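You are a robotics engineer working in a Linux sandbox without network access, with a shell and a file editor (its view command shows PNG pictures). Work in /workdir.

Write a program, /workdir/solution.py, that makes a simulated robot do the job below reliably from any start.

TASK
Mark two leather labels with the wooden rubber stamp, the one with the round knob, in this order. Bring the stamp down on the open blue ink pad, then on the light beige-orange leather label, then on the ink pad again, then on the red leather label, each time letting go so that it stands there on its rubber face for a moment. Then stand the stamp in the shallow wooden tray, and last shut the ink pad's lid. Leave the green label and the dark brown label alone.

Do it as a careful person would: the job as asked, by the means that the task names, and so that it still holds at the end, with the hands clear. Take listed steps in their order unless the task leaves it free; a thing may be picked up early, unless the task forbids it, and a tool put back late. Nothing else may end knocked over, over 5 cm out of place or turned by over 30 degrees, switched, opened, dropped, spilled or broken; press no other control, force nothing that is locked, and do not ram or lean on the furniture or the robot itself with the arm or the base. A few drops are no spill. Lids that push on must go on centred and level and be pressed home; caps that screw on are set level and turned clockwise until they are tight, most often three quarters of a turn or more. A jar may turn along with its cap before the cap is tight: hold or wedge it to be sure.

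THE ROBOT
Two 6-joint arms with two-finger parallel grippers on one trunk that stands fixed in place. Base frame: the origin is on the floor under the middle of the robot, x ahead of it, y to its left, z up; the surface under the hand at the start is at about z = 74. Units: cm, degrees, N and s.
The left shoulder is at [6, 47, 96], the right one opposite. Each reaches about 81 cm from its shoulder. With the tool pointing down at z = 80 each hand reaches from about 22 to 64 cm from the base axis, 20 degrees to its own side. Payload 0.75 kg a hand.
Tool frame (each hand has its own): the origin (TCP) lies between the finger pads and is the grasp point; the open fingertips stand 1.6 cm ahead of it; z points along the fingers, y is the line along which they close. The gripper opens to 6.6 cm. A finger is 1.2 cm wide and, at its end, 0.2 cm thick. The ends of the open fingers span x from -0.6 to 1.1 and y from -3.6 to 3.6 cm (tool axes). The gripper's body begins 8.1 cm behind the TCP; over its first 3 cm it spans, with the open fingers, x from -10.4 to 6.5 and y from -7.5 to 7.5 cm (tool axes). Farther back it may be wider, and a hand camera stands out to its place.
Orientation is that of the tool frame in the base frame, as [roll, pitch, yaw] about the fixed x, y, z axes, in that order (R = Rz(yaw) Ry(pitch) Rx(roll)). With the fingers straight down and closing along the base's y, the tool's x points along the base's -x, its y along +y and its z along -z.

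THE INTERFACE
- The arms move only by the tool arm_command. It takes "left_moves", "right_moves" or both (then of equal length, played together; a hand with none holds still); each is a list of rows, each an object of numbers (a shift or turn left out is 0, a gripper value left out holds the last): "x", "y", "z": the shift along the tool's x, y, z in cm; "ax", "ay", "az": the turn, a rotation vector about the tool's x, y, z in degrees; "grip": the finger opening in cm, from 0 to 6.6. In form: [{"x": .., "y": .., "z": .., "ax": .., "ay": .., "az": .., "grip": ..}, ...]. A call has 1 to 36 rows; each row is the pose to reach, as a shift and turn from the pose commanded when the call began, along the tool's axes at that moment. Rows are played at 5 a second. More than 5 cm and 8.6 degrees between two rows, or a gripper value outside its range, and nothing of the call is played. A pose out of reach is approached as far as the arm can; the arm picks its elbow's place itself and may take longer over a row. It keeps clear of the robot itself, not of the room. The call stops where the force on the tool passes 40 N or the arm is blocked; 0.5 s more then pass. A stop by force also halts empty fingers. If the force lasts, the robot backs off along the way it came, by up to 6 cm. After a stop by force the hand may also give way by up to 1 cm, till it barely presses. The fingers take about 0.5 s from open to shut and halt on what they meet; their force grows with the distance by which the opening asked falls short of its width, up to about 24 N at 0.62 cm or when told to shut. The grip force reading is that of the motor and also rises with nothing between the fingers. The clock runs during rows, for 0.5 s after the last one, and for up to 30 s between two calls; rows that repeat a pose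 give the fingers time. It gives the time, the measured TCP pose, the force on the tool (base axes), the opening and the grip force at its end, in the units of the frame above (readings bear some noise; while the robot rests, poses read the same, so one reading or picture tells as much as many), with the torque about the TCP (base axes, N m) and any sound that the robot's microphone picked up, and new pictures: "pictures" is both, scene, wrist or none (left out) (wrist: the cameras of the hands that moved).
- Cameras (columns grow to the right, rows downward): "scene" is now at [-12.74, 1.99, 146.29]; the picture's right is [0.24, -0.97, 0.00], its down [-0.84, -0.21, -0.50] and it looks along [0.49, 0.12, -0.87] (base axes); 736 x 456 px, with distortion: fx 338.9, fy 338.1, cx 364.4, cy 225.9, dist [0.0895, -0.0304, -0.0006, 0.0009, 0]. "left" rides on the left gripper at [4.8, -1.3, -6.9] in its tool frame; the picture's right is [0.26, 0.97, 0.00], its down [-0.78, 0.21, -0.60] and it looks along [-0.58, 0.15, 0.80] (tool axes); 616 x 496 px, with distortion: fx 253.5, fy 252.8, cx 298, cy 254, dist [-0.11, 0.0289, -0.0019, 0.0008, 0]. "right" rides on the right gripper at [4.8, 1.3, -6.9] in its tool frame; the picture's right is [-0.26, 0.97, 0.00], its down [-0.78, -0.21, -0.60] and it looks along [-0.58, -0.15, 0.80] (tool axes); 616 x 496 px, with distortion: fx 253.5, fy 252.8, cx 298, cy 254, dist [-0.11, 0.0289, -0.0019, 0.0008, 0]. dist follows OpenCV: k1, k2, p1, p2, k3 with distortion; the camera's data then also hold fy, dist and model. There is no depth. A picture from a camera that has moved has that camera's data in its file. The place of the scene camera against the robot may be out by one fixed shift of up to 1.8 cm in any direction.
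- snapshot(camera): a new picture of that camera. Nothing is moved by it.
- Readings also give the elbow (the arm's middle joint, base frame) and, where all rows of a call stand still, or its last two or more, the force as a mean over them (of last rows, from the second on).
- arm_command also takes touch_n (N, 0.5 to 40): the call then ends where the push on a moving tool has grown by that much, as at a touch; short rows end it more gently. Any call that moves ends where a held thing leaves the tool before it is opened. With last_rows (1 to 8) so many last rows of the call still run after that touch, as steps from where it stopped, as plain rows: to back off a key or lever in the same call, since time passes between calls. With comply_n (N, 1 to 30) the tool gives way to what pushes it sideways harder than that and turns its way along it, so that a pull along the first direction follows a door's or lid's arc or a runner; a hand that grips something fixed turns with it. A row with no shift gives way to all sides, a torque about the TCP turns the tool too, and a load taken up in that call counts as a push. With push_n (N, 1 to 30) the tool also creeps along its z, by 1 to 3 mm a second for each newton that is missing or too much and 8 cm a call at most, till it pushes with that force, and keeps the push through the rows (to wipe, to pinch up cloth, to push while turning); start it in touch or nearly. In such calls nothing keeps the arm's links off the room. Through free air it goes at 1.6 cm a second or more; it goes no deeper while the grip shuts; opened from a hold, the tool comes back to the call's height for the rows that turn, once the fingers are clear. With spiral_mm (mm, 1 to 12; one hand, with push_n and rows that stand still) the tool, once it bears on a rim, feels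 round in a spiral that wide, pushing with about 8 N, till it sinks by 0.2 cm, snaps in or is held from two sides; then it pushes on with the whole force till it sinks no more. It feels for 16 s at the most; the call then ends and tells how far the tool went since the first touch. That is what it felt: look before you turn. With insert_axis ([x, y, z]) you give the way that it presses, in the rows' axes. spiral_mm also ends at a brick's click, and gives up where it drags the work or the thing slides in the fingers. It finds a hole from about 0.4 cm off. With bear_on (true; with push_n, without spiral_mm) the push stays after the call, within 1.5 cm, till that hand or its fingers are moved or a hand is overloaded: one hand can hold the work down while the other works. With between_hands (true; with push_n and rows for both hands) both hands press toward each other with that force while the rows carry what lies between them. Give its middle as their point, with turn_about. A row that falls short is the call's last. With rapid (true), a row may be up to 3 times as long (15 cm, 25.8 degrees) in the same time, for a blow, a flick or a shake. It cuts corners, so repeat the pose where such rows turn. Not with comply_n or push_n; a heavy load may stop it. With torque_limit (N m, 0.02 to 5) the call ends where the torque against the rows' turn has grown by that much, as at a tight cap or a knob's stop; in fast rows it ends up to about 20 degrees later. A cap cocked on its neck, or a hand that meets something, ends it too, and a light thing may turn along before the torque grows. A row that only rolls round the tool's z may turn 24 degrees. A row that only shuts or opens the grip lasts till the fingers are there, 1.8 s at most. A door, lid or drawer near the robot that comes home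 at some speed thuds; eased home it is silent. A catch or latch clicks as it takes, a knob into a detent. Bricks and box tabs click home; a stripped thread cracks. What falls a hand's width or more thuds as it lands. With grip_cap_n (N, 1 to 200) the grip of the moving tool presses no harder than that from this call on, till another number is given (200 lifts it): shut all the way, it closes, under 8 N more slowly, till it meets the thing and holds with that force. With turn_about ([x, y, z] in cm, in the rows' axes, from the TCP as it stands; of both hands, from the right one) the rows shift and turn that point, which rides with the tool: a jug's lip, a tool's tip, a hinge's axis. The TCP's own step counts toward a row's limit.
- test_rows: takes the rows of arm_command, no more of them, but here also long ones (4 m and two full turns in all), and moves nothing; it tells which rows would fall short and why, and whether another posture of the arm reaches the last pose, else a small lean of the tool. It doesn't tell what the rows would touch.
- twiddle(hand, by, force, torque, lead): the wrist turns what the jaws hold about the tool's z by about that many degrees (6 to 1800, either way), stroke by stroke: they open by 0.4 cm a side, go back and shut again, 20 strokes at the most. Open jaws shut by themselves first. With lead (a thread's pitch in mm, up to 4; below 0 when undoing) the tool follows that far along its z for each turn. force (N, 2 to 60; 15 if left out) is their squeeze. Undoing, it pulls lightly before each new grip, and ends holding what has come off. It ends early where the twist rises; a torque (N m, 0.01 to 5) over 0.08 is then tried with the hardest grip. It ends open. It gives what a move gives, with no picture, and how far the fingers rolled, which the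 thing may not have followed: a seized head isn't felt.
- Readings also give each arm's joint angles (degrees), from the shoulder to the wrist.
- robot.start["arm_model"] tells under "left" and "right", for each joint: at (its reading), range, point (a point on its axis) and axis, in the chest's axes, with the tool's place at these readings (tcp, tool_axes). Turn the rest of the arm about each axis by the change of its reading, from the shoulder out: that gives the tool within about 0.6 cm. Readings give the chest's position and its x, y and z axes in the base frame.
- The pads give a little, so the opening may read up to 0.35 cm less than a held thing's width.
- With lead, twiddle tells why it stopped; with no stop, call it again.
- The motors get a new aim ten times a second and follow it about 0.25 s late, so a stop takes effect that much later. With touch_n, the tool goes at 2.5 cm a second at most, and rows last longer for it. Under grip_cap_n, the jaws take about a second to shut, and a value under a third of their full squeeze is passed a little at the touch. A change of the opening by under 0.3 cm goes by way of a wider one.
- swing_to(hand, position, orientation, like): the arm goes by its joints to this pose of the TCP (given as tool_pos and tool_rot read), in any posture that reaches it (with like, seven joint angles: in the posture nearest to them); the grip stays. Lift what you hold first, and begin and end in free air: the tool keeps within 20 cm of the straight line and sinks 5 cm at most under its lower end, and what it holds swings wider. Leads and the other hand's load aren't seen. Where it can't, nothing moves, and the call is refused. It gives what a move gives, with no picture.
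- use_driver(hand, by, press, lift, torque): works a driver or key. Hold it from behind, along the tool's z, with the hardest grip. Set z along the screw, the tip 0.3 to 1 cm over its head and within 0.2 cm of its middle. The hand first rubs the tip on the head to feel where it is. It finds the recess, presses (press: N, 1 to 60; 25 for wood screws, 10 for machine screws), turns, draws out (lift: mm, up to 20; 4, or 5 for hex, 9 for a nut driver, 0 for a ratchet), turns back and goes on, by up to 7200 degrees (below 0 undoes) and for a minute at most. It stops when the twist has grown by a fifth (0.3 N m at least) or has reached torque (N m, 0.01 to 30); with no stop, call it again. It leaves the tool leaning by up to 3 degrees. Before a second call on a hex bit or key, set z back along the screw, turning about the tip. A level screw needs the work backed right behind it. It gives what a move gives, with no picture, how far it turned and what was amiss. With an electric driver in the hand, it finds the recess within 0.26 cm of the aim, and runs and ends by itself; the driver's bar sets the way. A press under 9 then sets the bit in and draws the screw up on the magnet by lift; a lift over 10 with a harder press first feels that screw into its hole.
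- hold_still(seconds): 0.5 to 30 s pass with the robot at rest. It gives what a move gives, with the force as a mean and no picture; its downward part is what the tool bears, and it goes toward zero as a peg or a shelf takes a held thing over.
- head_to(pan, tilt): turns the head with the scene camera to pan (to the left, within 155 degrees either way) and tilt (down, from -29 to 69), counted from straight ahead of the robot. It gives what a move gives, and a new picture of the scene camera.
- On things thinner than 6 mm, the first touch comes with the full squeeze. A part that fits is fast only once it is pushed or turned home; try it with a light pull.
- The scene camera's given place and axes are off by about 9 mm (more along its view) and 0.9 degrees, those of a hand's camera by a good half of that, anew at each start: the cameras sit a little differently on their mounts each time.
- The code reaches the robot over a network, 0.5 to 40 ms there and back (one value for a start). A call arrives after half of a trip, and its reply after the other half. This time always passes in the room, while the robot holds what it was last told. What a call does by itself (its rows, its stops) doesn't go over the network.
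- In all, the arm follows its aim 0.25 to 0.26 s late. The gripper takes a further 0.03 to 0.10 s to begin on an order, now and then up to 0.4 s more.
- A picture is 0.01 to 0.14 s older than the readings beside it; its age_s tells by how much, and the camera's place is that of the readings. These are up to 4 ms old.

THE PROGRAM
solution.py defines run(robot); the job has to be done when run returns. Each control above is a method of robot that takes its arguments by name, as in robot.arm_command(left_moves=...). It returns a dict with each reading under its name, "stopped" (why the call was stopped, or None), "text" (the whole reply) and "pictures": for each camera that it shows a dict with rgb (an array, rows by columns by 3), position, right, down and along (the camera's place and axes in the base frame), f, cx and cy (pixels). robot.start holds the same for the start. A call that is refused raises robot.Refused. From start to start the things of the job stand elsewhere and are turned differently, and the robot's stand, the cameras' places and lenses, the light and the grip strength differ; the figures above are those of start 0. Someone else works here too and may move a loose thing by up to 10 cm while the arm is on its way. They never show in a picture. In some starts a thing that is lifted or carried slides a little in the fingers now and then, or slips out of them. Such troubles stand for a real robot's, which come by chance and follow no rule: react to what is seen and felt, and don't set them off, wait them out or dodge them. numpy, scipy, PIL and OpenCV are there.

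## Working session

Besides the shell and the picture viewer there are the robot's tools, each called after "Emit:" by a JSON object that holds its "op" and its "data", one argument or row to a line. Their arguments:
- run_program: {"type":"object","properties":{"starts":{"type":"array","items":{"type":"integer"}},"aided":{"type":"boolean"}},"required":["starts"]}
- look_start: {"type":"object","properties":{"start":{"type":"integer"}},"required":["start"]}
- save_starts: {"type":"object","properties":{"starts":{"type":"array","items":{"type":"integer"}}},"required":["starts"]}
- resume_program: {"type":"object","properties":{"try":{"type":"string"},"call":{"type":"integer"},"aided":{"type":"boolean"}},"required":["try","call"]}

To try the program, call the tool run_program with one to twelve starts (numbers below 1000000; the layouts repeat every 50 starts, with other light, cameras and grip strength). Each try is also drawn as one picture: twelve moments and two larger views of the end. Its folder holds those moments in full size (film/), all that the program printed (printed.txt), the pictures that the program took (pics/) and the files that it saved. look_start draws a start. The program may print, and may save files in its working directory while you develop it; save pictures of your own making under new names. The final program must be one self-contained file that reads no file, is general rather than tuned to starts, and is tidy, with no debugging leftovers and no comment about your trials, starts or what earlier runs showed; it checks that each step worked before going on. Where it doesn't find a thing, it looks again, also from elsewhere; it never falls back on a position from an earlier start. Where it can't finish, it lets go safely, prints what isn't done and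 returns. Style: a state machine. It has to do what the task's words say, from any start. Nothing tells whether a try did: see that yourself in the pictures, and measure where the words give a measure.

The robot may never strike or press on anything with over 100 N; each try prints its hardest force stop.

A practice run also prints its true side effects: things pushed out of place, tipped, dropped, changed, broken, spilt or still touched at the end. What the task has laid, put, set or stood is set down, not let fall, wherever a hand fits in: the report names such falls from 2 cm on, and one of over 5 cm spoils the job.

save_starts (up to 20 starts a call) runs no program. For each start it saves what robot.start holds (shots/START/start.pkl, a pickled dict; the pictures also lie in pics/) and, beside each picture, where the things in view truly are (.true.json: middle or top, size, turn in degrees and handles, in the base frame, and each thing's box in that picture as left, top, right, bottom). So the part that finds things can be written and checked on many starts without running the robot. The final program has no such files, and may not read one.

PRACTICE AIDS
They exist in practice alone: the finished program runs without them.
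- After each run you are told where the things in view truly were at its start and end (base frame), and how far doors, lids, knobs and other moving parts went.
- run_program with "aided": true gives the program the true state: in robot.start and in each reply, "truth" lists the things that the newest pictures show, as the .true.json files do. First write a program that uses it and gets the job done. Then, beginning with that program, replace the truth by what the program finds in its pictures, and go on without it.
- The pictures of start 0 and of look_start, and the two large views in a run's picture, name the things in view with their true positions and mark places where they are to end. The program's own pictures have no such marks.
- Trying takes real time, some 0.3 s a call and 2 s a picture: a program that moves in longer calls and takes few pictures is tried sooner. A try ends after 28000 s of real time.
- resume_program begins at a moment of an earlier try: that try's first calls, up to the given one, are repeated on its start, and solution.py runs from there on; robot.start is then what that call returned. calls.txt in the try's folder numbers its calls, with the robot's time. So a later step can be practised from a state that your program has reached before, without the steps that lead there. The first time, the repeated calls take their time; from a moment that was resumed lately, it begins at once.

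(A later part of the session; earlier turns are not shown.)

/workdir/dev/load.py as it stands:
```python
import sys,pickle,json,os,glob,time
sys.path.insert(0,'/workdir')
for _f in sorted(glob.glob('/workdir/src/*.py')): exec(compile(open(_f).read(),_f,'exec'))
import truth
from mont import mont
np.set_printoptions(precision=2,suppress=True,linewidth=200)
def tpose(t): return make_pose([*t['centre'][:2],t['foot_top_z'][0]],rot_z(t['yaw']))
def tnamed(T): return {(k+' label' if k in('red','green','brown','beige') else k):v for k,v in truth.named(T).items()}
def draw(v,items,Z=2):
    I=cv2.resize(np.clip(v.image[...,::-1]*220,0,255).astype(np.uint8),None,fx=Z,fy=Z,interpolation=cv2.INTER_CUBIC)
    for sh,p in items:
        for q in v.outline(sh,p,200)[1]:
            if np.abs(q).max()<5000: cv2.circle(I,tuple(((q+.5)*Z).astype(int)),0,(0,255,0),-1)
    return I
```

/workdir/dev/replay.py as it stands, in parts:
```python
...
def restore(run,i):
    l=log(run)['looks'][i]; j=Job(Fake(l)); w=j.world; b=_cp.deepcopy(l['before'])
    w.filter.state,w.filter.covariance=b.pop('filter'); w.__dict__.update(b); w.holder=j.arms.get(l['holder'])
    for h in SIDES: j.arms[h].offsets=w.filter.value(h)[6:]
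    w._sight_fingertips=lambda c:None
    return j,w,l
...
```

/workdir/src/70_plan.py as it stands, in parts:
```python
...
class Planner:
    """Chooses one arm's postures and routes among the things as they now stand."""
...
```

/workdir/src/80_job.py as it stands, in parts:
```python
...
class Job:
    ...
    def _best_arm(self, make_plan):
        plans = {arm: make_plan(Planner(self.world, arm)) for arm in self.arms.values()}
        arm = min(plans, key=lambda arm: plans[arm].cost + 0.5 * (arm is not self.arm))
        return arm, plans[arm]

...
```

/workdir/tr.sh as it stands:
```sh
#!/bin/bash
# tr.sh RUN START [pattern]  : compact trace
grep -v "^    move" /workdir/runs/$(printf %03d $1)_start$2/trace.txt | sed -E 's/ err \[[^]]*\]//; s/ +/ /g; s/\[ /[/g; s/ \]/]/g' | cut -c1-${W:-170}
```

Emit:
{"op": "run_program", "data": {
  "starts": [186,187,156,159,162,167,169,171],
  "aided": true
}}

```text
start 186: the program ran to its end; ended at 176 s after 168 calls; force stops 0; side effects: none; picture: runs/019_start186/film.png
truly, at the start (base frame, cm): rubber stamp middle [34.6, -14.1, 77.9], turned -125.0 degrees; ink pad middle [32.2, 8.5, 74.6], turned 67.0 degrees; leather label middle [40.2, 28.5, 74.2], turned -124.0 degrees; leather label middle [25.9, -8.0, 74.2], turned 138.0 degrees; label tray top [25.4, 25.6, 74.5], turned 157.0 degrees; ink pad lid middle [26.9, 10.7, 78.7], turned to 115.0 degrees (shut 0.0, open 115.0); row counter plus key middle [47.1, 28.3, 76.0], slid to -0.0 (shut 0.0, open 0.2); row counter clear key middle [47.1, 25.3, 76.0], slid to -0.0 (shut 0.0, open 0.2); row counter middle [49.0, 27.0, 74.9], turned -90.0 degrees; leather label middle [38.5, 38.0, 74.2], turned -90.0 degrees; label tray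 middle [25.4, 25.6, 74.7], turned 157.0 degrees; mobile phone middle [51.0, 14.5, 74.4], turned -73.0 degrees; crochet hook middle [66.0, 27.0, 82.4], turned 136.0 degrees; care card middle [48.0, 0.0, 74.0], turned -103.0 degrees; crochet hook middle [66.5, 30.5, 82.5], turned 9.0 degrees; pale yarn ball middle [54.0, 47.8, 78.0], turned -90.0 degrees
truly, at the end (base frame, cm): rubber stamp middle [25.4, 25.6, 78.4], turned -23.0 degrees; ink pad middle [32.2, 8.5, 74.6], turned 67.0 degrees; leather label middle [40.2, 28.5, 74.2], turned -124.0 degrees; leather label middle [25.9, -8.0, 74.2], turned 138.0 degrees; label tray top [25.5, 25.6, 74.5], turned 157.0 degrees; ink pad lid middle [27.0, 10.7, 78.7], turned to 115.0 degrees (shut 0.0, open 115.0); leather label middle [38.5, 38.0, 74.2], turned -90.0 degrees; yarn scale tare button middle [48.8, -56.4, 75.9], slid to -0.0 (shut 0.0, open 0.2); pale yarn ball middle [54.0, 47.8, 78.0], turned -90.0 degrees; row counter plus key middle [47.1, 28.3, 76.0], slid to -0.0 (shut 0.0, open 0.2); bead bowl middle [53.0, -34.0, 76.6], turned -90.0 degrees; label tray middle [25.5, 25.6, 74.7], turned 157.0 degrees; stitch chart middle [33.5, 68.2, 74.0], its own corners [[25.5, 75.5, 74.0], [25.6, 60.9, 74.0], [41.4, 61.0, 74.0], [41.3, 75.6, 74.0]], 100% lying open; mottled yarn ball middle [56.4, 56.6, 78.3], turned -90.0 degrees; row counter middle [49.0, 27.0, 74.9], turned -90.0 degrees; yarn scale middle [58.0, -52.0, 74.9], turned -97.0 degrees
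truly, parts that move: ink pad lid turns from 0 (shut) to 115 (open) degrees: 115 at the start, 115 to 115 on the way, 115 at the end; row counter plus key slides from 0 (shut) to 2 (open) mm: -0 at the start, -0 to -0 on the way, -0 at the end; row counter clear key slides from 0 (shut) to 2 (open) mm: -0 at the start, -0 to -0 on the way, -0 at the end; yarn scale tare button slides from 0 (shut) to 2 (open) mm: -0 at the start, -0 to -0 on the way, -0 at the end
FAULT plan movelid 5
The stamp stood on the pad.
The stamp stood on the beige label.
The stamp stood on the pad.
The stamp stood on the red label.
The stamp stood in the tray.
FAULT belief of pad shifted [-7.  -4.1  0. ] -6
SHUT_LID: no hand can get behind the lid
SHUT_LID: no hand can get behind the lid
SHUT_LID: no hand can get behind the lid
SHUT_LID: no hand can get behind the lid
SHUT_LID: no hand can get behind the lid
Not done: seeing the ink pad's lid shut
looks 48 calls 168 real 207

start 187: the program ran to its end; ended at 191 s after 158 calls; force stops 0; side effects: none; picture: runs/019_start187/film.png
truly, at the start (base frame, cm): rubber stamp middle [29.3, -12.7, 77.9], turned -112.0 degrees; ink pad middle [31.0, -1.3, 74.6], turned -54.0 degrees; leather label middle [31.6, 15.2, 74.2], turned 168.0 degrees; leather label middle [38.9, -14.9, 74.2], turned -164.0 degrees; label tray top [27.0, 27.5, 74.5], turned -117.0 degrees; ink pad lid middle [35.6, 2.0, 78.7], turned to 115.0 degrees (shut 0.0, open 115.0); care card middle [45.9, -5.0, 74.0], turned -103.0 degrees; granny square middle [55.0, -23.0, 74.3], its own corners [[47.1, -20.0, 74.3], [52.0, -30.9, 74.3], [62.9, -26.1, 74.3], [58.0, -15.1, 74.3]], 100% lying open; row counter plus key middle [45.0, 23.3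, 76.0], slid to -0.0 (shut 0.0, open 0.2); row counter clear key middle [45.0, 20.3, 76.0], slid to -0.0 (shut 0.0, open 0.2); row counter middle [46.9, 22.0, 74.9], turned -90.0 degrees; leather label middle [36.4, 33.0, 74.2], turned -90.0 degrees; crochet hook middle [63.9, 22.0, 82.4], turned 136.0 degrees; crochet hook middle [64.4, 25.5, 82.5], turned 9.0 degrees; label tray middle [27.0, 27.5, 74.7], turned -117.0 degrees; bead bowl middle [53.0, -39.0, 76.6], turned -90.0 degrees
truly, at the end (base frame, cm): rubber stamp middle [39.2, 24.2, 77.9], turned 47.0 degrees; ink pad middle [31.0, -1.3, 74.6], turned -54.0 degrees; leather label middle [31.6, 15.2, 74.2], turned 168.0 degrees; leather label middle [38.9, -14.9, 74.2], turned -164.0 degrees; label tray top [27.0, 27.5, 74.5], turned -117.0 degrees; ink pad lid middle [35.6, 2.1, 78.7], turned to 115.0 degrees (shut 0.0, open 115.0); leather label middle [36.4, 33.0, 74.2], turned -90.0 degrees; stitch chart middle [33.5, 63.2, 74.0], its own corners [[25.5, 70.5, 74.0], [25.6, 55.9, 74.0], [41.4, 56.0, 74.0], [41.3, 70.6, 74.0]], 100% lying open; pale yarn ball middle [54.0, 42.8, 78.0], turned -90.0 degrees; bead bowl middle [53.0, -39.0, 76.6], turned -90.0 degrees; label tray middle [27.0, 27.5, 74.7], turned -117.0 degrees; yarn scale tare button middle [48.8, -61.4, 75.9], slid to -0.0 (shut 0.0, open 0.2); mottled yarn ball middle [56.4, 51.6, 78.3], turned -90.0 degrees; row counter plus key middle [45.0, 23.3, 76.0], slid to -0.0 (shut 0.0, open 0.2); crochet hook middle [34.5, 72.7, 75.4], turned -8.0 degrees; yarn scale middle [58.0, -57.0, 74.9], turned -97.0 degrees
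truly, parts that move: ink pad lid turns from 0 (shut) to 115 (open) degrees: 115 at the start, 115 to 115 on the way, 115 at the end; row counter plus key slides from 0 (shut) to 2 (open) mm: -0 at the start, -0 to -0 on the way, -0 at the end; row counter clear key slides from 0 (shut) to 2 (open) mm: -0 at the start, -0 to -0 on the way, -0 at the end; yarn scale tare button slides from 0 (shut) to 2 (open) mm: -0 at the start, -0 to -0 on the way, -0 at the end
FAULT plan giveup 4
The stamp stood on the pad.
The stamp stood on the beige label.
The stamp stood on the pad.
The stamp stood on the red label.
FAULT giveup
Not done: standing the stamp in the tray, seeing the ink pad's lid shut
looks 41 calls 158 real 238

start 156: the program ran to its end; ended at 49 s after 37 calls; force stops 0; side effects: none; picture: runs/019_start156/film.png
truly, at the start (base frame, cm): rubber stamp middle [35.8, -4.0, 77.9], turned -144.0 degrees; ink pad middle [49.1, 7.9, 74.6], turned -120.0 degrees; leather label middle [50.3, 27.2, 74.2], turned 137.0 degrees; leather label middle [62.2, -11.8, 74.2], turned 75.0 degrees; label tray top [39.5, 27.8, 74.5], turned 104.0 degrees; ink pad lid middle [54.0, 5.0, 78.7], turned to 115.0 degrees (shut 0.0, open 115.0); label tray middle [39.5, 27.8, 74.7], turned 104.0 degrees; leather label middle [36.0, 8.6, 74.2], turned -90.0 degrees; row counter clear key middle [60.6, 25.9, 76.0], slid to -0.0 (shut 0.0, open 0.2); row counter plus key middle [60.6, 28.9, 76.0], slid to -0.0 (shut 0.0, open 0.2); leather label middle [52.0, 38.6, 74.2], turned -90.0 degrees; row counter middle [62.5, 27.6, 74.9], turned -90.0 degrees; care card middle [61.5, 0.6, 74.0], turned -103.0 degrees; mobile phone middle [64.5, 15.1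, 74.4], turned -73.0 degrees; granny square middle [65.0, -23.0, 74.3], its own corners [[57.1, -20.0, 74.3], [62.0, -30.9, 74.3], [72.9, -26.1, 74.3], [68.0, -15.1, 74.3]], 100% lying open; pale yarn ball middle [64.0, 42.8, 78.0], turned -90.0 degrees
truly, at the end (base frame, cm): rubber stamp middle [42.3, 14.3, 77.9], turned -120.0 degrees; ink pad middle [49.1, 7.9, 74.6], turned -120.0 degrees; leather label middle [50.3, 27.2, 74.2], turned 137.0 degrees; leather label middle [62.2, -11.8, 74.2], turned 75.0 degrees; label tray top [39.5, 27.8, 74.5], turned 104.0 degrees; ink pad lid middle [54.0, 5.0, 78.7], turned to 115.0 degrees (shut 0.0, open 115.0); label tray middle [39.5, 27.8, 74.7], turned 104.0 degrees; leather label middle [52.0, 38.6, 74.2], turned -90.0 degrees; stitch chart middle [43.5, 63.2, 74.0], its own corners [[35.5, 70.5, 74.0], [35.6, 55.9, 74.0], [51.4, 56.0, 74.0], [51.3, 70.6, 74.0]], 100% lying open; pale yarn ball middle [64.0, 42.8, 78.0], turned -90.0 degrees; yarn scale tare button middle [58.8, -61.4, 75.9], slid to -0.0 (shut 0.0, open 0.2); crochet hook middle [44.5, 72.7, 75.4], turned -8.0 degrees; bead bowl middle [63.0, -39.0, 76.6], turned -90.0 degrees; yarn ball middle [44.5, 76.9, 78.8], turned -90.0 degrees; row counter plus key middle [60.6, 28.9, 76.0], slid to -0.0 (shut 0.0, open 0.2); mottled yarn ball middle [66.4, 51.6, 78.3], turned -90.0 degrees
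truly, parts that move: ink pad lid turns from 0 (shut) to 115 (open) degrees: 115 at the start, 115 to 115 on the way, 115 at the end; row counter clear key slides from 0 (shut) to 2 (open) mm: -0 at the start, -0 to -0 on the way, -0 at the end; row counter plus key slides from 0 (shut) to 2 (open) mm: -0 at the start, -0 to -0 on the way, -0 at the end; yarn scale tare button slides from 0 (shut) to 2 (open) mm: -0 at the start, -0 to -0 on the way, -0 at the end
FAULT plan giveup 0
FAULT giveup
Not done: standing the stamp on the pad, standing the stamp on the beige label, standing the stamp on the pad, standing the stamp on the red label, standing the stamp in the tray, seeing the ink pad's lid shut
looks 10 calls 37 real 61

start 159: the program ran to its end; ended at 336 s after 213 calls; force stops 0; side effects: none; picture: runs/019_start159/film.png
truly, at the start (base frame, cm): rubber stamp middle [46.7, -15.4, 77.9], turned -26.0 degrees; ink pad middle [46.4, 4.4, 74.6], turned -108.0 degrees; leather label middle [44.6, 22.9, 74.2], turned -142.0 degrees; leather label middle [44.1, -21.3, 74.2], turned -9.0 degrees; label tray top [34.0, 14.8, 74.5], turned 92.0 degrees; ink pad lid middle [51.8, 2.6, 78.7], turned to 115.0 degrees (shut 0.0, open 115.0); label tray middle [34.0, 14.8, 74.7], turned 92.0 degrees; leather label middle [36.0, 1.9, 74.2], turned -90.0 degrees; leather label middle [52.0, 31.9, 74.2], turned -90.0 degrees; row counter clear key middle [60.6, 19.2, 76.0], slid to -0.0 (shut 0.0, open 0.2); row counter plus key middle [60.6, 22.2, 76.0], slid to -0.0 (shut 0.0, open 0.2); care card middle [61.5, -6.1, 74.0], turned -103.0 degrees; row counter middle [62.5, 20.9, 74.9], turned -90.0 degrees; granny square middle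 [65.0, -28.0, 74.3], its own corners [[57.1, -25.0, 74.3], [62.0, -35.9, 74.3], [72.9, -31.1, 74.3], [68.0, -20.1, 74.3]], 100% lying open; mobile phone middle [64.5, 8.4, 74.4], turned -73.0 degrees; bead bowl middle [63.0, -44.0, 76.6], turned -90.0 degrees
truly, at the end (base frame, cm): rubber stamp middle [34.1, 15.0, 78.4], turned -83.0 degrees; ink pad middle [46.4, 4.4, 74.6], turned -108.0 degrees; leather label middle [44.6, 22.9, 74.2], turned -142.0 degrees; leather label middle [44.2, -21.2, 74.2], turned -8.0 degrees; label tray top [34.0, 14.8, 74.5], turned 92.0 degrees; ink pad lid middle [46.2, 4.5, 75.5], turned to -0.0 degrees (shut 0.0, open 115.0); stitch chart middle [43.5, 58.2, 74.0], its own corners [[35.5, 65.5, 74.0], [35.6, 50.9, 74.0], [51.4, 51.0, 74.0], [51.3, 65.6, 74.0]], 100% lying open; leather label middle [52.0, 31.9, 74.2], turned -90.0 degrees; crochet hook middle [44.5, 67.7, 75.4], turned -8.0 degrees; yarn ball middle [44.5, 71.9, 78.8], turned -90.0 degrees; stoneware plate middle [44.7, 72.1, 75.3], turned -90.0 degrees; pale yarn ball middle [64.0, 37.8, 78.0], turned -90.0 degrees; bead bowl middle [63.0, -44.0, 76.6], turned -90.0 degrees; mottled yarn ball middle [66.4, 46.6, 78.3], turned -90.0 degrees; label tray middle [34.0, 14.8, 74.7], turned 92.0 degrees; yarn scale tare button middle [58.8, -66.4, 75.9], slid to -0.0 (shut 0.0, open 0.2)
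truly, parts that move: ink pad lid turns from 0 (shut) to 115 (open) degrees: 115 at the start, -0 to 115 on the way, -0 at the end; row counter clear key slides from 0 (shut) to 2 (open) mm: -0 at the start, -0 to -0 on the way, -0 at the end; row counter plus key slides from 0 (shut) to 2 (open) mm: -0 at the start, -0 to -0 on the way, -0 at the end; yarn scale tare button slides from 0 (shut) to 2 (open) mm: -0 at the start, -0 to -0 on the way, -0 at the end
FAULT plan movelid 5
The stamp stood on the pad.
The stamp stood on the beige label.
The stamp stood on the pad.
The stamp stood on the red label.
The stamp stood in the tray.
FAULT belief of pad shifted [4.4 0.9 0. ] 7
SHUT_LID: no hand can get behind the lid
The ink pad's lid is shut.
The job is done.
looks 60 calls 213 real 370

start 162: the program ran to its end; ended at 139 s after 120 calls; force stops 0; side effects: none; picture: runs/019_start162/film.png
truly, at the start (base frame, cm): rubber stamp middle [29.5, -7.3, 77.9], turned -167.0 degrees; ink pad middle [35.4, 11.6, 74.6], turned 115.0 degrees; leather label middle [44.9, 33.6, 74.2], turned -80.0 degrees; leather label middle [54.3, -5.5, 74.2], turned 27.0 degrees; label tray top [32.5, 31.2, 74.5], turned -67.0 degrees; ink pad lid middle [30.3, 9.2, 78.7], turned to 115.0 degrees (shut 0.0, open 115.0); leather label middle [42.0, 43.1, 74.2], turned -90.0 degrees; label tray middle [32.5, 31.2, 74.7], turned -67.0 degrees; row counter plus key middle [50.6, 33.4, 76.0], slid to -0.0 (shut 0.0, open 0.2); row counter clear key middle [50.6, 30.4, 76.0], slid to -0.0 (shut 0.0, open 0.2); pale yarn ball middle [54.0, 47.8, 78.0], turned -90.0 degrees; row counter middle [52.5, 32.1, 74.9], turned -90.0 degrees; leather label middle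 [26.0, 13.1, 74.2], turned -90.0 degrees; mottled yarn ball middle [56.3, 56.6, 78.3], turned -90.0 degrees; pale yarn ball middle [63.4, 45.0, 78.0], turned -90.0 degrees; mobile phone middle [54.5, 19.6, 74.4], turned -73.0 degrees
truly, at the end (base frame, cm): rubber stamp middle [42.0, 0.3, 77.9], turned -105.0 degrees; ink pad middle [35.4, 11.6, 74.6], turned 115.0 degrees; leather label middle [45.0, 33.5, 74.2], turned -80.0 degrees; leather label middle [54.3, -5.5, 74.2], turned 27.0 degrees; label tray top [32.5, 31.2, 74.5], turned -67.0 degrees; ink pad lid middle [30.3, 9.1, 78.7], turned to 115.0 degrees (shut 0.0, open 115.0); leather label middle [42.0, 43.1, 74.2], turned -90.0 degrees; label tray middle [32.5, 31.2, 74.7], turned -67.0 degrees; yarn scale tare button middle [48.8, -56.4, 75.9], slid to -0.0 (shut 0.0, open 0.2); pale yarn ball middle [54.0, 47.8, 78.0], turned -90.0 degrees; row counter plus key middle [50.6, 33.4, 76.0], slid to -0.0 (shut 0.0, open 0.2); bead bowl middle [53.0, -34.0, 76.6], turned -90.0 degrees; stitch chart middle [33.4, 68.2, 74.0], its own corners [[25.5, 75.5, 74.0], [25.6, 60.9, 74.0], [41.4, 61.0, 74.0], [41.3, 75.6, 74.0]], 100% lying open; row counter clear key middle [50.6, 30.4, 76.0], slid to -0.0 (shut 0.0, open 0.2); mottled yarn ball middle [56.3, 56.6, 78.3], turned -90.0 degrees; row counter middle [52.5, 32.1, 74.9], turned -90.0 degrees
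truly, parts that move: ink pad lid turns from 0 (shut) to 115 (open) degrees: 115 at the start, 115 to 115 on the way, 115 at the end; row counter plus key slides from 0 (shut) to 2 (open) mm: -0 at the start, -0 to -0 on the way, -0 at the end; row counter clear key slides from 0 (shut) to 2 (open) mm: -0 at the start, -0 to -0 on the way, -0 at the end; yarn scale tare button slides from 0 (shut) to 2 (open) mm: -0 at the start, -0 to -0 on the way, -0 at the end
FAULT plan giveup 3
The stamp stood on the pad.
The stamp stood on the beige label.
The stamp stood on the pad.
FAULT giveup
Not done: standing the stamp on the red label, standing the stamp in the tray, seeing the ink pad's lid shut
looks 32 calls 120 real 163

start 167: the program ran to its end; ended at 250 s after 214 calls; force stops 0; side effects: none; picture: runs/019_start167/film.png
truly, at the start (base frame, cm): rubber stamp middle [32.7, -22.9, 77.9], turned 107.0 degrees; ink pad middle [37.9, 1.3, 74.6], turned 94.0 degrees; leather label middle [55.5, 29.2, 74.2], turned 140.0 degrees; leather label middle [48.2, -14.1, 74.2], turned 175.0 degrees; label tray top [37.7, 19.0, 74.5], turned -98.0 degrees; ink pad lid middle [32.2, 0.9, 78.7], turned to 115.0 degrees (shut 0.0, open 115.0); label tray middle [37.7, 19.0, 74.7], turned -98.0 degrees; leather label middle [30.3, 3.0, 74.2], turned -90.0 degrees; row counter clear key middle [54.9, 20.3, 76.0], slid to -0.0 (shut 0.0, open 0.2); row counter plus key middle [54.9, 23.3, 76.0], slid to -0.0 (shut 0.0, open 0.2); care card middle [55.8, -5.0, 74.0], turned -103.0 degrees; leather label middle [46.3, 33.0, 74.2], turned -90.0 degrees; row counter middle [56.8, 22.0, 74.9], turned -90.0 degrees; mobile phone middle [58.8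, 9.5, 74.4], turned -73.0 degrees; granny square middle [65.0, -23.0, 74.3], its own corners [[57.1, -20.0, 74.3], [62.0, -30.9, 74.3], [72.9, -26.1, 74.3], [68.0, -15.1, 74.3]], 100% lying open
truly, at the end (base frame, cm): rubber stamp middle [37.7, 18.8, 78.4], turned 72.0 degrees; ink pad middle [37.9, 1.3, 74.6], turned 94.0 degrees; leather label middle [55.5, 29.2, 74.2], turned 140.0 degrees; leather label middle [48.2, -14.1, 74.2], turned 175.0 degrees; label tray top [37.7, 19.0, 74.5], turned -98.0 degrees; ink pad lid middle [38.1, 1.3, 75.5], turned to -0.0 degrees (shut 0.0, open 115.0); leather label middle [46.3, 33.0, 74.2], turned -90.0 degrees; stitch chart middle [43.5, 63.2, 74.0], its own corners [[35.5, 70.5, 74.0], [35.6, 55.9, 74.0], [51.4, 56.0, 74.0], [51.3, 70.6, 74.0]], 100% lying open; label tray middle [37.7, 19.0, 74.7], turned -98.0 degrees; crochet hook middle [44.5, 72.7, 75.4], turned -8.0 degrees; pale yarn ball middle [64.0, 42.8, 78.0], turned -90.0 degrees; bead bowl middle [63.0, -39.0, 76.6], turned -90.0 degrees; yarn scale tare button middle [58.8, -61.4, 75.9], slid to -0.0 (shut 0.0, open 0.2); yarn ball middle [44.5, 76.9, 78.8], turned -90.0 degrees; row counter plus key middle [54.9, 23.3, 76.0], slid to -0.0 (shut 0.0, open 0.2); mottled yarn ball middle [66.4, 51.6, 78.3], turned -90.0 degrees
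truly, parts that move: ink pad lid turns from 0 (shut) to 115 (open) degrees: 115 at the start, -0 to 115 on the way, -0 at the end; row counter clear key slides from 0 (shut) to 2 (open) mm: -0 at the start, -0 to -0 on the way, -0 at the end; row counter plus key slides from 0 (shut) to 2 (open) mm: -0 at the start, -0 to -0 on the way, -0 at the end; yarn scale tare button slides from 0 (shut) to 2 (open) mm: -0 at the start, -0 to -0 on the way, -0 at the end
FAULT plan movestamp 2
FAULT belief of stamp shifted [ 3.4 -2.3  0. ] 19
The stamp stood on the pad.
The stamp stood on the beige label.
The stamp stood on the pad.
The stamp stood on the red label.
The stamp stood in the tray.
The ink pad's lid is shut.
CHECK_TRAY: the stamp no longer stands in the tray
The stamp stood in the tray.
The ink pad's lid is shut.
The job is done.
looks 59 calls 214 real 302

start 169: the program ran to its end; ended at 200 s after 169 calls; force stops 0; side effects: none; picture: runs/019_start169/film.png
truly, at the start (base frame, cm): rubber stamp middle [27.4, -0.2, 77.9], turned -43.0 degrees; ink pad middle [41.9, 5.1, 74.6], turned -100.0 degrees; leather label middle [48.1, 25.5, 74.2], turned 123.0 degrees; leather label middle [39.3, -12.6, 74.2], turned -63.0 degrees; label tray top [30.6, 21.6, 74.5], turned -109.0 degrees; ink pad lid middle [47.5, 4.2, 78.7], turned to 115.0 degrees (shut 0.0, open 115.0); leather label middle [31.0, 6.2, 74.2], turned -90.0 degrees; row counter plus key middle [55.6, 26.5, 76.0], slid to -0.0 (shut 0.0, open 0.2); row counter clear key middle [55.6, 23.5, 76.0], slid to -0.0 (shut 0.0, open 0.2); leather label middle [47.0, 36.2, 74.2], turned -90.0 degrees; row counter middle [57.5, 25.2, 74.9], turned -90.0 degrees; pale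 yarn ball middle [59.0, 42.8, 78.0], turned -90.0 degrees; label tray middle [30.6, 21.6, 74.7], turned -109.0 degrees; mobile phone middle [59.5, 12.7, 74.4], turned -73.0 degrees; pale yarn ball middle [68.4, 40.0, 78.0], turned -90.0 degrees; crochet hook middle [74.5, 25.2, 82.4], turned 136.0 degrees
truly, at the end (base frame, cm): rubber stamp middle [31.1, 21.4, 78.4], turned -63.0 degrees; ink pad middle [41.9, 5.1, 74.6], turned -99.0 degrees; leather label middle [48.1, 25.5, 74.2], turned 123.0 degrees; leather label middle [39.3, -12.6, 74.2], turned -63.0 degrees; label tray top [30.6, 21.6, 74.5], turned -109.0 degrees; ink pad lid middle [41.7, 5.1, 75.5], turned to -0.0 degrees (shut 0.0, open 115.0); leather label middle [47.0, 36.2, 74.2], turned -90.0 degrees; stitch chart middle [38.4, 63.2, 74.0], its own corners [[30.5, 70.5, 74.0], [30.6, 55.9, 74.0], [46.4, 56.0, 74.0], [46.3, 70.6, 74.0]], 100% lying open; pale yarn ball middle [59.0, 42.8, 78.0], turned -90.0 degrees; bead bowl middle [58.0, -39.0, 76.6], turned -90.0 degrees; label tray middle [30.6, 21.6, 74.7], turned -109.0 degrees; yarn scale tare button middle [53.8, -61.4, 75.9], slid to -0.0 (shut 0.0, open 0.2); mottled yarn ball middle [61.3, 51.6, 78.3], turned -90.0 degrees; crochet hook middle [39.5, 72.7, 75.4], turned -8.0 degrees; yarn ball middle [39.5, 77.0, 78.8], turned -90.0 degrees; row counter plus key middle [55.6, 26.5, 76.0], slid to -0.0 (shut 0.0, open 0.2)
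truly, parts that move: ink pad lid turns from 0 (shut) to 115 (open) degrees: 115 at the start, -0 to 115 on the way, -0 at the end; row counter plus key slides from 0 (shut) to 2 (open) mm: -0 at the start, -0 to -0 on the way, -0 at the end; row counter clear key slides from 0 (shut) to 2 (open) mm: -0 at the start, -0 to -0 on the way, -0 at the end; yarn scale tare button slides from 0 (shut) to 2 (open) mm: -0 at the start, -0 to -0 on the way, -0 at the end
FAULT plan movestamp 4
FAULT belief of stamp shifted [-2.1 -4.5  0. ] 16
The stamp stood on the pad.
The stamp stood on the beige label.
The stamp stood on the pad.
The stamp stood on the red label.
The stamp stood in the tray.
The ink pad's lid is shut.
The job is done.
looks 46 calls 169 real 229

start 171: the program ran to its end; ended at 223 s after 185 calls; force stops 0; side effects: none; picture: runs/019_start171/film.png
truly, at the start (base frame, cm): rubber stamp middle [30.7, -5.0, 77.9], turned -121.0 degrees; ink pad middle [34.4, 9.6, 74.6], turned -3.0 degrees; leather label middle [40.4, 29.2, 74.2], turned -65.0 degrees; leather label middle [48.7, -10.3, 74.2], turned 9.0 degrees; label tray top [28.5, 26.3, 74.5], turned -30.0 degrees; ink pad lid middle [34.7, 15.3, 78.7], turned to 115.0 degrees (shut 0.0, open 115.0); leather label middle [26.0, 7.3, 74.2], turned -90.0 degrees; pale yarn ball middle [54.0, 42.8, 78.0], turned -90.0 degrees; row counter plus key middle [50.6, 27.6, 76.0], slid to -0.0 (shut 0.0, open 0.2); leather label middle [42.0, 37.3, 74.2], turned -90.0 degrees; row counter clear key middle [50.6, 24.6, 76.0], slid to -0.0 (shut 0.0, open 0.2); row counter middle [52.5, 26.3, 74.9], turned -90.0 degrees; care card middle [51.5, -0.7, 74.0], turned -103.0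 degrees; pale yarn ball middle [63.4, 40.0, 78.0], turned -90.0 degrees; mottled yarn ball middle [56.4, 51.6, 78.3], turned -90.0 degrees; crochet hook middle [70.0, 29.8, 82.5], turned 6.0 degrees
truly, at the end (base frame, cm): rubber stamp middle [28.9, 26.0, 78.4], turned 154.0 degrees; ink pad middle [34.4, 9.6, 74.6], turned -3.0 degrees; leather label middle [40.4, 29.2, 74.2], turned -65.0 degrees; leather label middle [48.7, -10.3, 74.2], turned 9.0 degrees; label tray top [28.5, 26.3, 74.5], turned -30.0 degrees; ink pad lid middle [34.4, 9.3, 75.5], turned to -0.0 degrees (shut 0.0, open 115.0); leather label middle [42.0, 37.3, 74.2], turned -90.0 degrees; pale yarn ball middle [54.0, 42.8, 78.0], turned -90.0 degrees; stitch chart middle [33.5, 63.2, 74.0], its own corners [[25.5, 70.5, 74.0], [25.6, 55.9, 74.0], [41.4, 56.0, 74.0], [41.3, 70.6, 74.0]], 100% lying open; mottled yarn ball middle [56.4, 51.6, 78.3], turned -90.0 degrees; label tray middle [28.5, 26.3, 74.7], turned -30.0 degrees; bead bowl middle [53.0, -39.0, 76.6], turned -90.0 degrees; yarn scale tare button middle [48.8, -61.4, 75.9], slid to -0.0 (shut 0.0, open 0.2); row counter plus key middle [50.6, 27.6, 76.0], slid to -0.0 (shut 0.0, open 0.2); row counter clear key middle [50.6, 24.6, 76.0], slid to -0.0 (shut 0.0, open 0.2); crochet hook middle [34.5, 72.7, 75.4], turned -8.0 degrees
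truly, parts that move: ink pad lid turns from 0 (shut) to 115 (open) degrees: 115 at the start, -0 to 115 on the way, -0 at the end; row counter plus key slides from 0 (shut) to 2 (open) mm: -0 at the start, -0 to -0 on the way, -0 at the end; row counter clear key slides from 0 (shut) to 2 (open) mm: -0 at the start, -0 to -0 on the way, -0 at the end; yarn scale tare button slides from 0 (shut) to 2 (open) mm: -0 at the start, -0 to -0 on the way, -0 at the end
FAULT plan movelid 5
The stamp stood on the pad.
The stamp stood on the beige label.
The stamp stood on the pad.
The stamp stood on the red label.
The stamp stood in the tray.
FAULT belief of pad shifted [6.1 5.3 0. ] -11
The ink pad's lid is shut.
The job is done.
looks 51 calls 185 real 284
```

```bash
cd /workdir; python sm.py 19 | cut -c1-300; W=200 ./tr.sh 19 167 | grep -B12 -A12 "SETBACK" | tail -26; W=200 ./tr.sh 19 159 | grep -A22 FAULT
```

```text
156 |   thuds 0
159 | p 0.3/0.3 y0, b 0.1/0.1 y0, p 0.1/0.2 y0, r 0.0/0.1 y0, t 0.2/0.2 y5   42:pad jump 4.5 46:pad jump 4.4
162 | p 0.2/0.2 y-1, b 0.2/0.1 y-1, p 0.3/0.3 y0  thuds 0
167 | p 0.4/0.4 y1, b 0.3/0.4 y-0, p 0.7/0.7 y-2, r 0.2/0.2 y0, t 1.0/1.1 y-54, t! 3.0/1.1 y-57, t 0.2/0.2 y-10  
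169 | p 0.1/0.1 y0, b 0.3/0.2 y-0, p 0.2/0.2 y0, r 0.5/0.4 y-1, t 0.4/0.5 y46  
171 | p 0.4/0.4 y0, b 0.2/0.2 y0, p 0.3/0.3 y0, r 0.4/0.3 y-1, t 0.5/0.5 y4   44:pad jump 8.1 45:pad jump 8.1
186 | p 0.4/0.4 y-0, b 0.2/0.2 y-0, p 0.4/0.4 y0, r 0.1/0.1 y0, t 0.4/0.1 y-1  thuds 0 44:pad jump 8.1
187 | p 0.1/0.0 y-0, b 0.4/0.3 y-0, p 0.2/0.1 y-0, r 0.4/0.4 y-0  thuds 0
 look 42 c162 right tr4/100 be8/100 ro10/67 tr4/100 st9/94 ro10/67 knob [1.51 0.01 5.92] lean 0.2 z 74.45 | true [37.7, 17.9, 78.4] tilt 0 d [0.42 -0.38 -0.05]
 on tray True [1.01 0.14 0.45] yaw -54 lean 0.2 | TRUE [0. -1.1] foot 74.5 yaw -54.0 tilt 0
SURVEY step 5 c162 t180.5 right q [63. 59. 60. 15. 9. -17.] w 4.99
SHUT_LID step 5 c162 t180.5 right q [63. 59. 60. 15. 9. -17.] w 4.99
 look 43 c164 right pa9/96 tr9/96 re10/100 gr7/100 br7/99 | true [37.7, 17.9, 78.4] tilt 0 d [0.42 -0.38 -0.05]
 look 44 c168 right pa6/35 tr7/97 re8/99 gr10/99 br8/99 pa6/35 S:pa6/35 | true [37.7, 17.9, 78.4] tilt 0 d [0.42 -0.38 -0.05]
 !! 170 heard: thud
CHECK_LID step 5 c173 t198.6 right q [58. 56. 38. -6. 78. 46.] w 5.02
 look 45 c174 right pa10/99 tr8/97 re10/100 br10/99 | true [37.7, 17.9, 78.4] tilt 0 d [0.42 -0.38 -0.05]
CHECK_TRAY step 5 c174 t198.6 right q [58. 56. 38. -6. 78. 46.] w 5.02
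 look 46 c175 scene pa10/98 tr9/99 re10/100 gr10/100 br10/98 be10/100 ro10/68 st10/63 S:st10/79 ro10/68 | true [37.7, 17.9, 78.4] tilt 0 d [3.84 0.79 -4.52]
 on tray False [2.49 -1.6 3.86] yaw -57 lean 107.0 | TRUE [0. -1.1] foot 74.5 yaw -54.0 tilt 0
 SETBACK the stamp no longer stands in the tray
RECOVER step 4 c175 t198.6 right q [58. 56. 38. -6. 78. 46.] w 5.02
 look 47 c177 right pa10/99 tr8/87 re10/100 br10/99 st10/46 S:st10/76 | true [37.7, 17.9, 78.4] tilt 0 d [3.84 0.79 -4.52]
SURVEY step 4 c177 t203.3 right q [58. 56. 38. -6. 78. 46.] w 5.02
 look 48 c178 right pa10/99 tr9/90 re10/100 br10/99 S:st10/92 knob [-1.7 16.02 11.08] lean 0.2 z 74.47 | true [37.7, 17.9, 78.4] tilt 0 d [0.46 -0.4 -0.03]
APPROACH step 4 c178 t203.3 right q [58. 56. 38. -6. 78. 46.] w 5.02
 look 49 c181 left pa4/100 tr9/100 re10/100 gr4/84 br10/100 be10/100 ro7/99 pa4/100 st10/90 gr4/84 knob [0.11 -0.26 7.14] lean 0.3 z 74.26 | true [37.7, 17.9, 78.4] tilt 0 d [0.47 -0.46 -0.24]
GRASP step 4 c181 t214.6 left q [-42. 34. 83. -0. 63. 19.] w 5.01
 look 50 c185 left pa5/100 tr6/100 re10/100 be8/100 ro5/85 pa5/100 st10/97 ro5/85 knob [0.03 -0.04 -0.05] lean 0.3 z 74.42 | true [37.7, 17.9, 78.4] tilt 0 d [0.43 -0.41 -0.08]
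 look 51 c189 left tr7/100 re7/98 gr4/82 br8/100 be10/100 ro8/90 st7/96 gr4/82 knob [-0.43 0.09 0.38] lean 2.4 z 77.59 | true [37.8, 18.1, 81.9] tilt 0 d [0.68 -0.77 -0.42]
CARRY step 4 c189 t222.8 left q [-43. 37. 86. 1. 57. 19.] w 2.74
 look 52 c191 left pa5/94 tr8/100 gr6/100 br10/98 ro3/93 pa5/94 st7/82 gr6/100 ro3/91 knob [-0.27 0.09 0.2] lean 0.4 z 78.62 | true [37.5, 19.1, 82.8] tilt 2 d [0.78 -0.49 -0.28]
SET_DOWN step 4 c191 t225.2 left q [-42. 34. 90. 0. 54. -21.] w 2.74
 FAULT belief of pad shifted [4.4 0.9 0.] 7
SHUT_LID step 5 c160 t187.5 right q [67. 56. 57. -6. 29. 7.] w 4.99
 SETBACK no hand can get behind the lid
RECOVER step 5 c160 t187.5 left q [-1. -5. 111. -1. 73. 48.] w 4.94
 look 42 c162 left pa5/92 gr4/98 br10/100 be10/100 pa6/25 S:st10/41 gr4/95 | true [34.1, 15.0, 78.4] tilt 0 d [0.03 0.47 -0.09]
SURVEY step 5 c162 t189.3 left q [-1. -5. 111. -1. 73. 49.] w 4.94
 look 43 c163 left pa5/39 gr6/68 br10/100 be10/100 pa6/26 S:st8/35 gr6/68
 look 44 c164 scene pa4/62 tr8/86 gr9/100 br10/97 be10/100 pa4/62 S:st9/57
 look 45 c166 left pa5/23 tr3/91 br10/100 be9/99 pa5/23 tr3/91 S:st8/59
 look 46 c170 scene pa8/95 tr10/93 re10/100 gr10/100 br10/98 be10/100 S:st9/65
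 look 47 c172 left pa4/95 tr8/98 be10/100 pa4/95 S:st6/75
 look 48 c175 right tr3/80 re10/100 tr3/82 S:st3/83
 look 49 c178 left pa6/99 tr4/100 gr10/100 br10/98 be10/100 tr4/100 S:st10/53
 look 50 c181 right pa6/99 re10/98 gr10/98 S:st10/68
 look 51 c184 left pa7/94 tr10/100 re10/100 gr10/100 br8/100 be10/100 S:st9/66
 look 52 c187 right pa8/98 tr7/85 re10/98 gr10/100 br10/95 be10/100 tr7/86 S:st10/72
 look 53 c190 left pa9/100 tr4/98 gr10/98 br10/98 be10/100 tr4/98 S:st4/55
 look 54 c193 right pa7/98 tr10/94 re10/98 gr10/99 S:st10/80 knob [-5.92 22.52 17.49] lean 0.2 z 74.62 | true [34.1, 15.0, 78.4] tilt 0 d [0.05 0.24 0.12]
SHUT_LID step 5 c194 t298.7 left q [-2. -4. 110. 0. 73. 48.] w 4.94
 look 55 c197 right pa6/99 be10/100 | true [34.1, 15.0, 78.4] tilt 0 d [0.05 0.24 0.12]
 look 56 c201 right pa5/98 br10/100 be10/100 pa5/98 | true [34.1, 15.0, 78.4] tilt 0 d [0.05 0.24 0.12]
 !! 204 heard: thud
CHECK_LID step 5 c207 t320.1 right q [49. 46. 67. 9. 40. -19.] w 5.0
```

```bash
cd /workdir && cat > dev/t_lidmap.py <<'EOF'
exec(open('/workdir/dev/replay.py').read())
j,w,l=restore('16/116',8)
w.known={'pad'}; w.holder=None
print('rows x, cols y=-8,0,8,16; chars yaw 0..345 (lid side = yaw+90); digit = cost')
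for X in ((56,52,48,44),(40,34,30,26))[int(sys.argv[1])]:
    row=[]
    for Y in (0,6,12,20):
        s=''
        for T in range(0,360,15):
            w.filter.state[w.filter.index['pad']]=[X,Y,T]
            a,st=j._best_arm(Planner.lid_stroke)
            s+='.' if st.tools is None else '0123456789+'[min(10,int(st.cost))]
        row.append(s)
    print(X,*row,flush=True)
EOF
export OMP_NUM_THREADS=1 OPENBLAS_NUM_THREADS=1; time (python dev/t_lidmap.py 0 > /tmp/a & python dev/t_lidmap.py 1 > /tmp/b; wait); cat /tmp/a; tail -n +2 /tmp/b
```

```text
rows x, cols y=-8,0,8,16; chars yaw 0..345 (lid side = yaw+90); digit = cost
56 33632232236332236...6322 111111111125.866...85211 0000000011126+.....73211 000000000011247...742110
52 111211111111111258.85211 00000000112364436..62111 00000000011237.7..732110 000000000000124777421000
48 111111111111111125.52111 000000001113322257631110 000000000111246677421000 000000000100012222200000
44 000011000000001113631110 000000000111111125321100 000000000000124353210000 000000000100000000000000
40 000000000000000112321100 000000111111111113210000 000000000000012221000000 000000000100000000000000
34 000000000000000001110000 000000010000001111000100 000000000000000000000000 000000000000000000000000
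30 000135+53000000000100000 000035+53100000000000100 000135+53100000000000100 000135+53100000000000000
26 0025.....520000000010000 0025.....520000000000000 0035.....530000000000100 0034.....530000000000100
real	0m43.712s
user	0m55.509s
sys	0m4.227s
```

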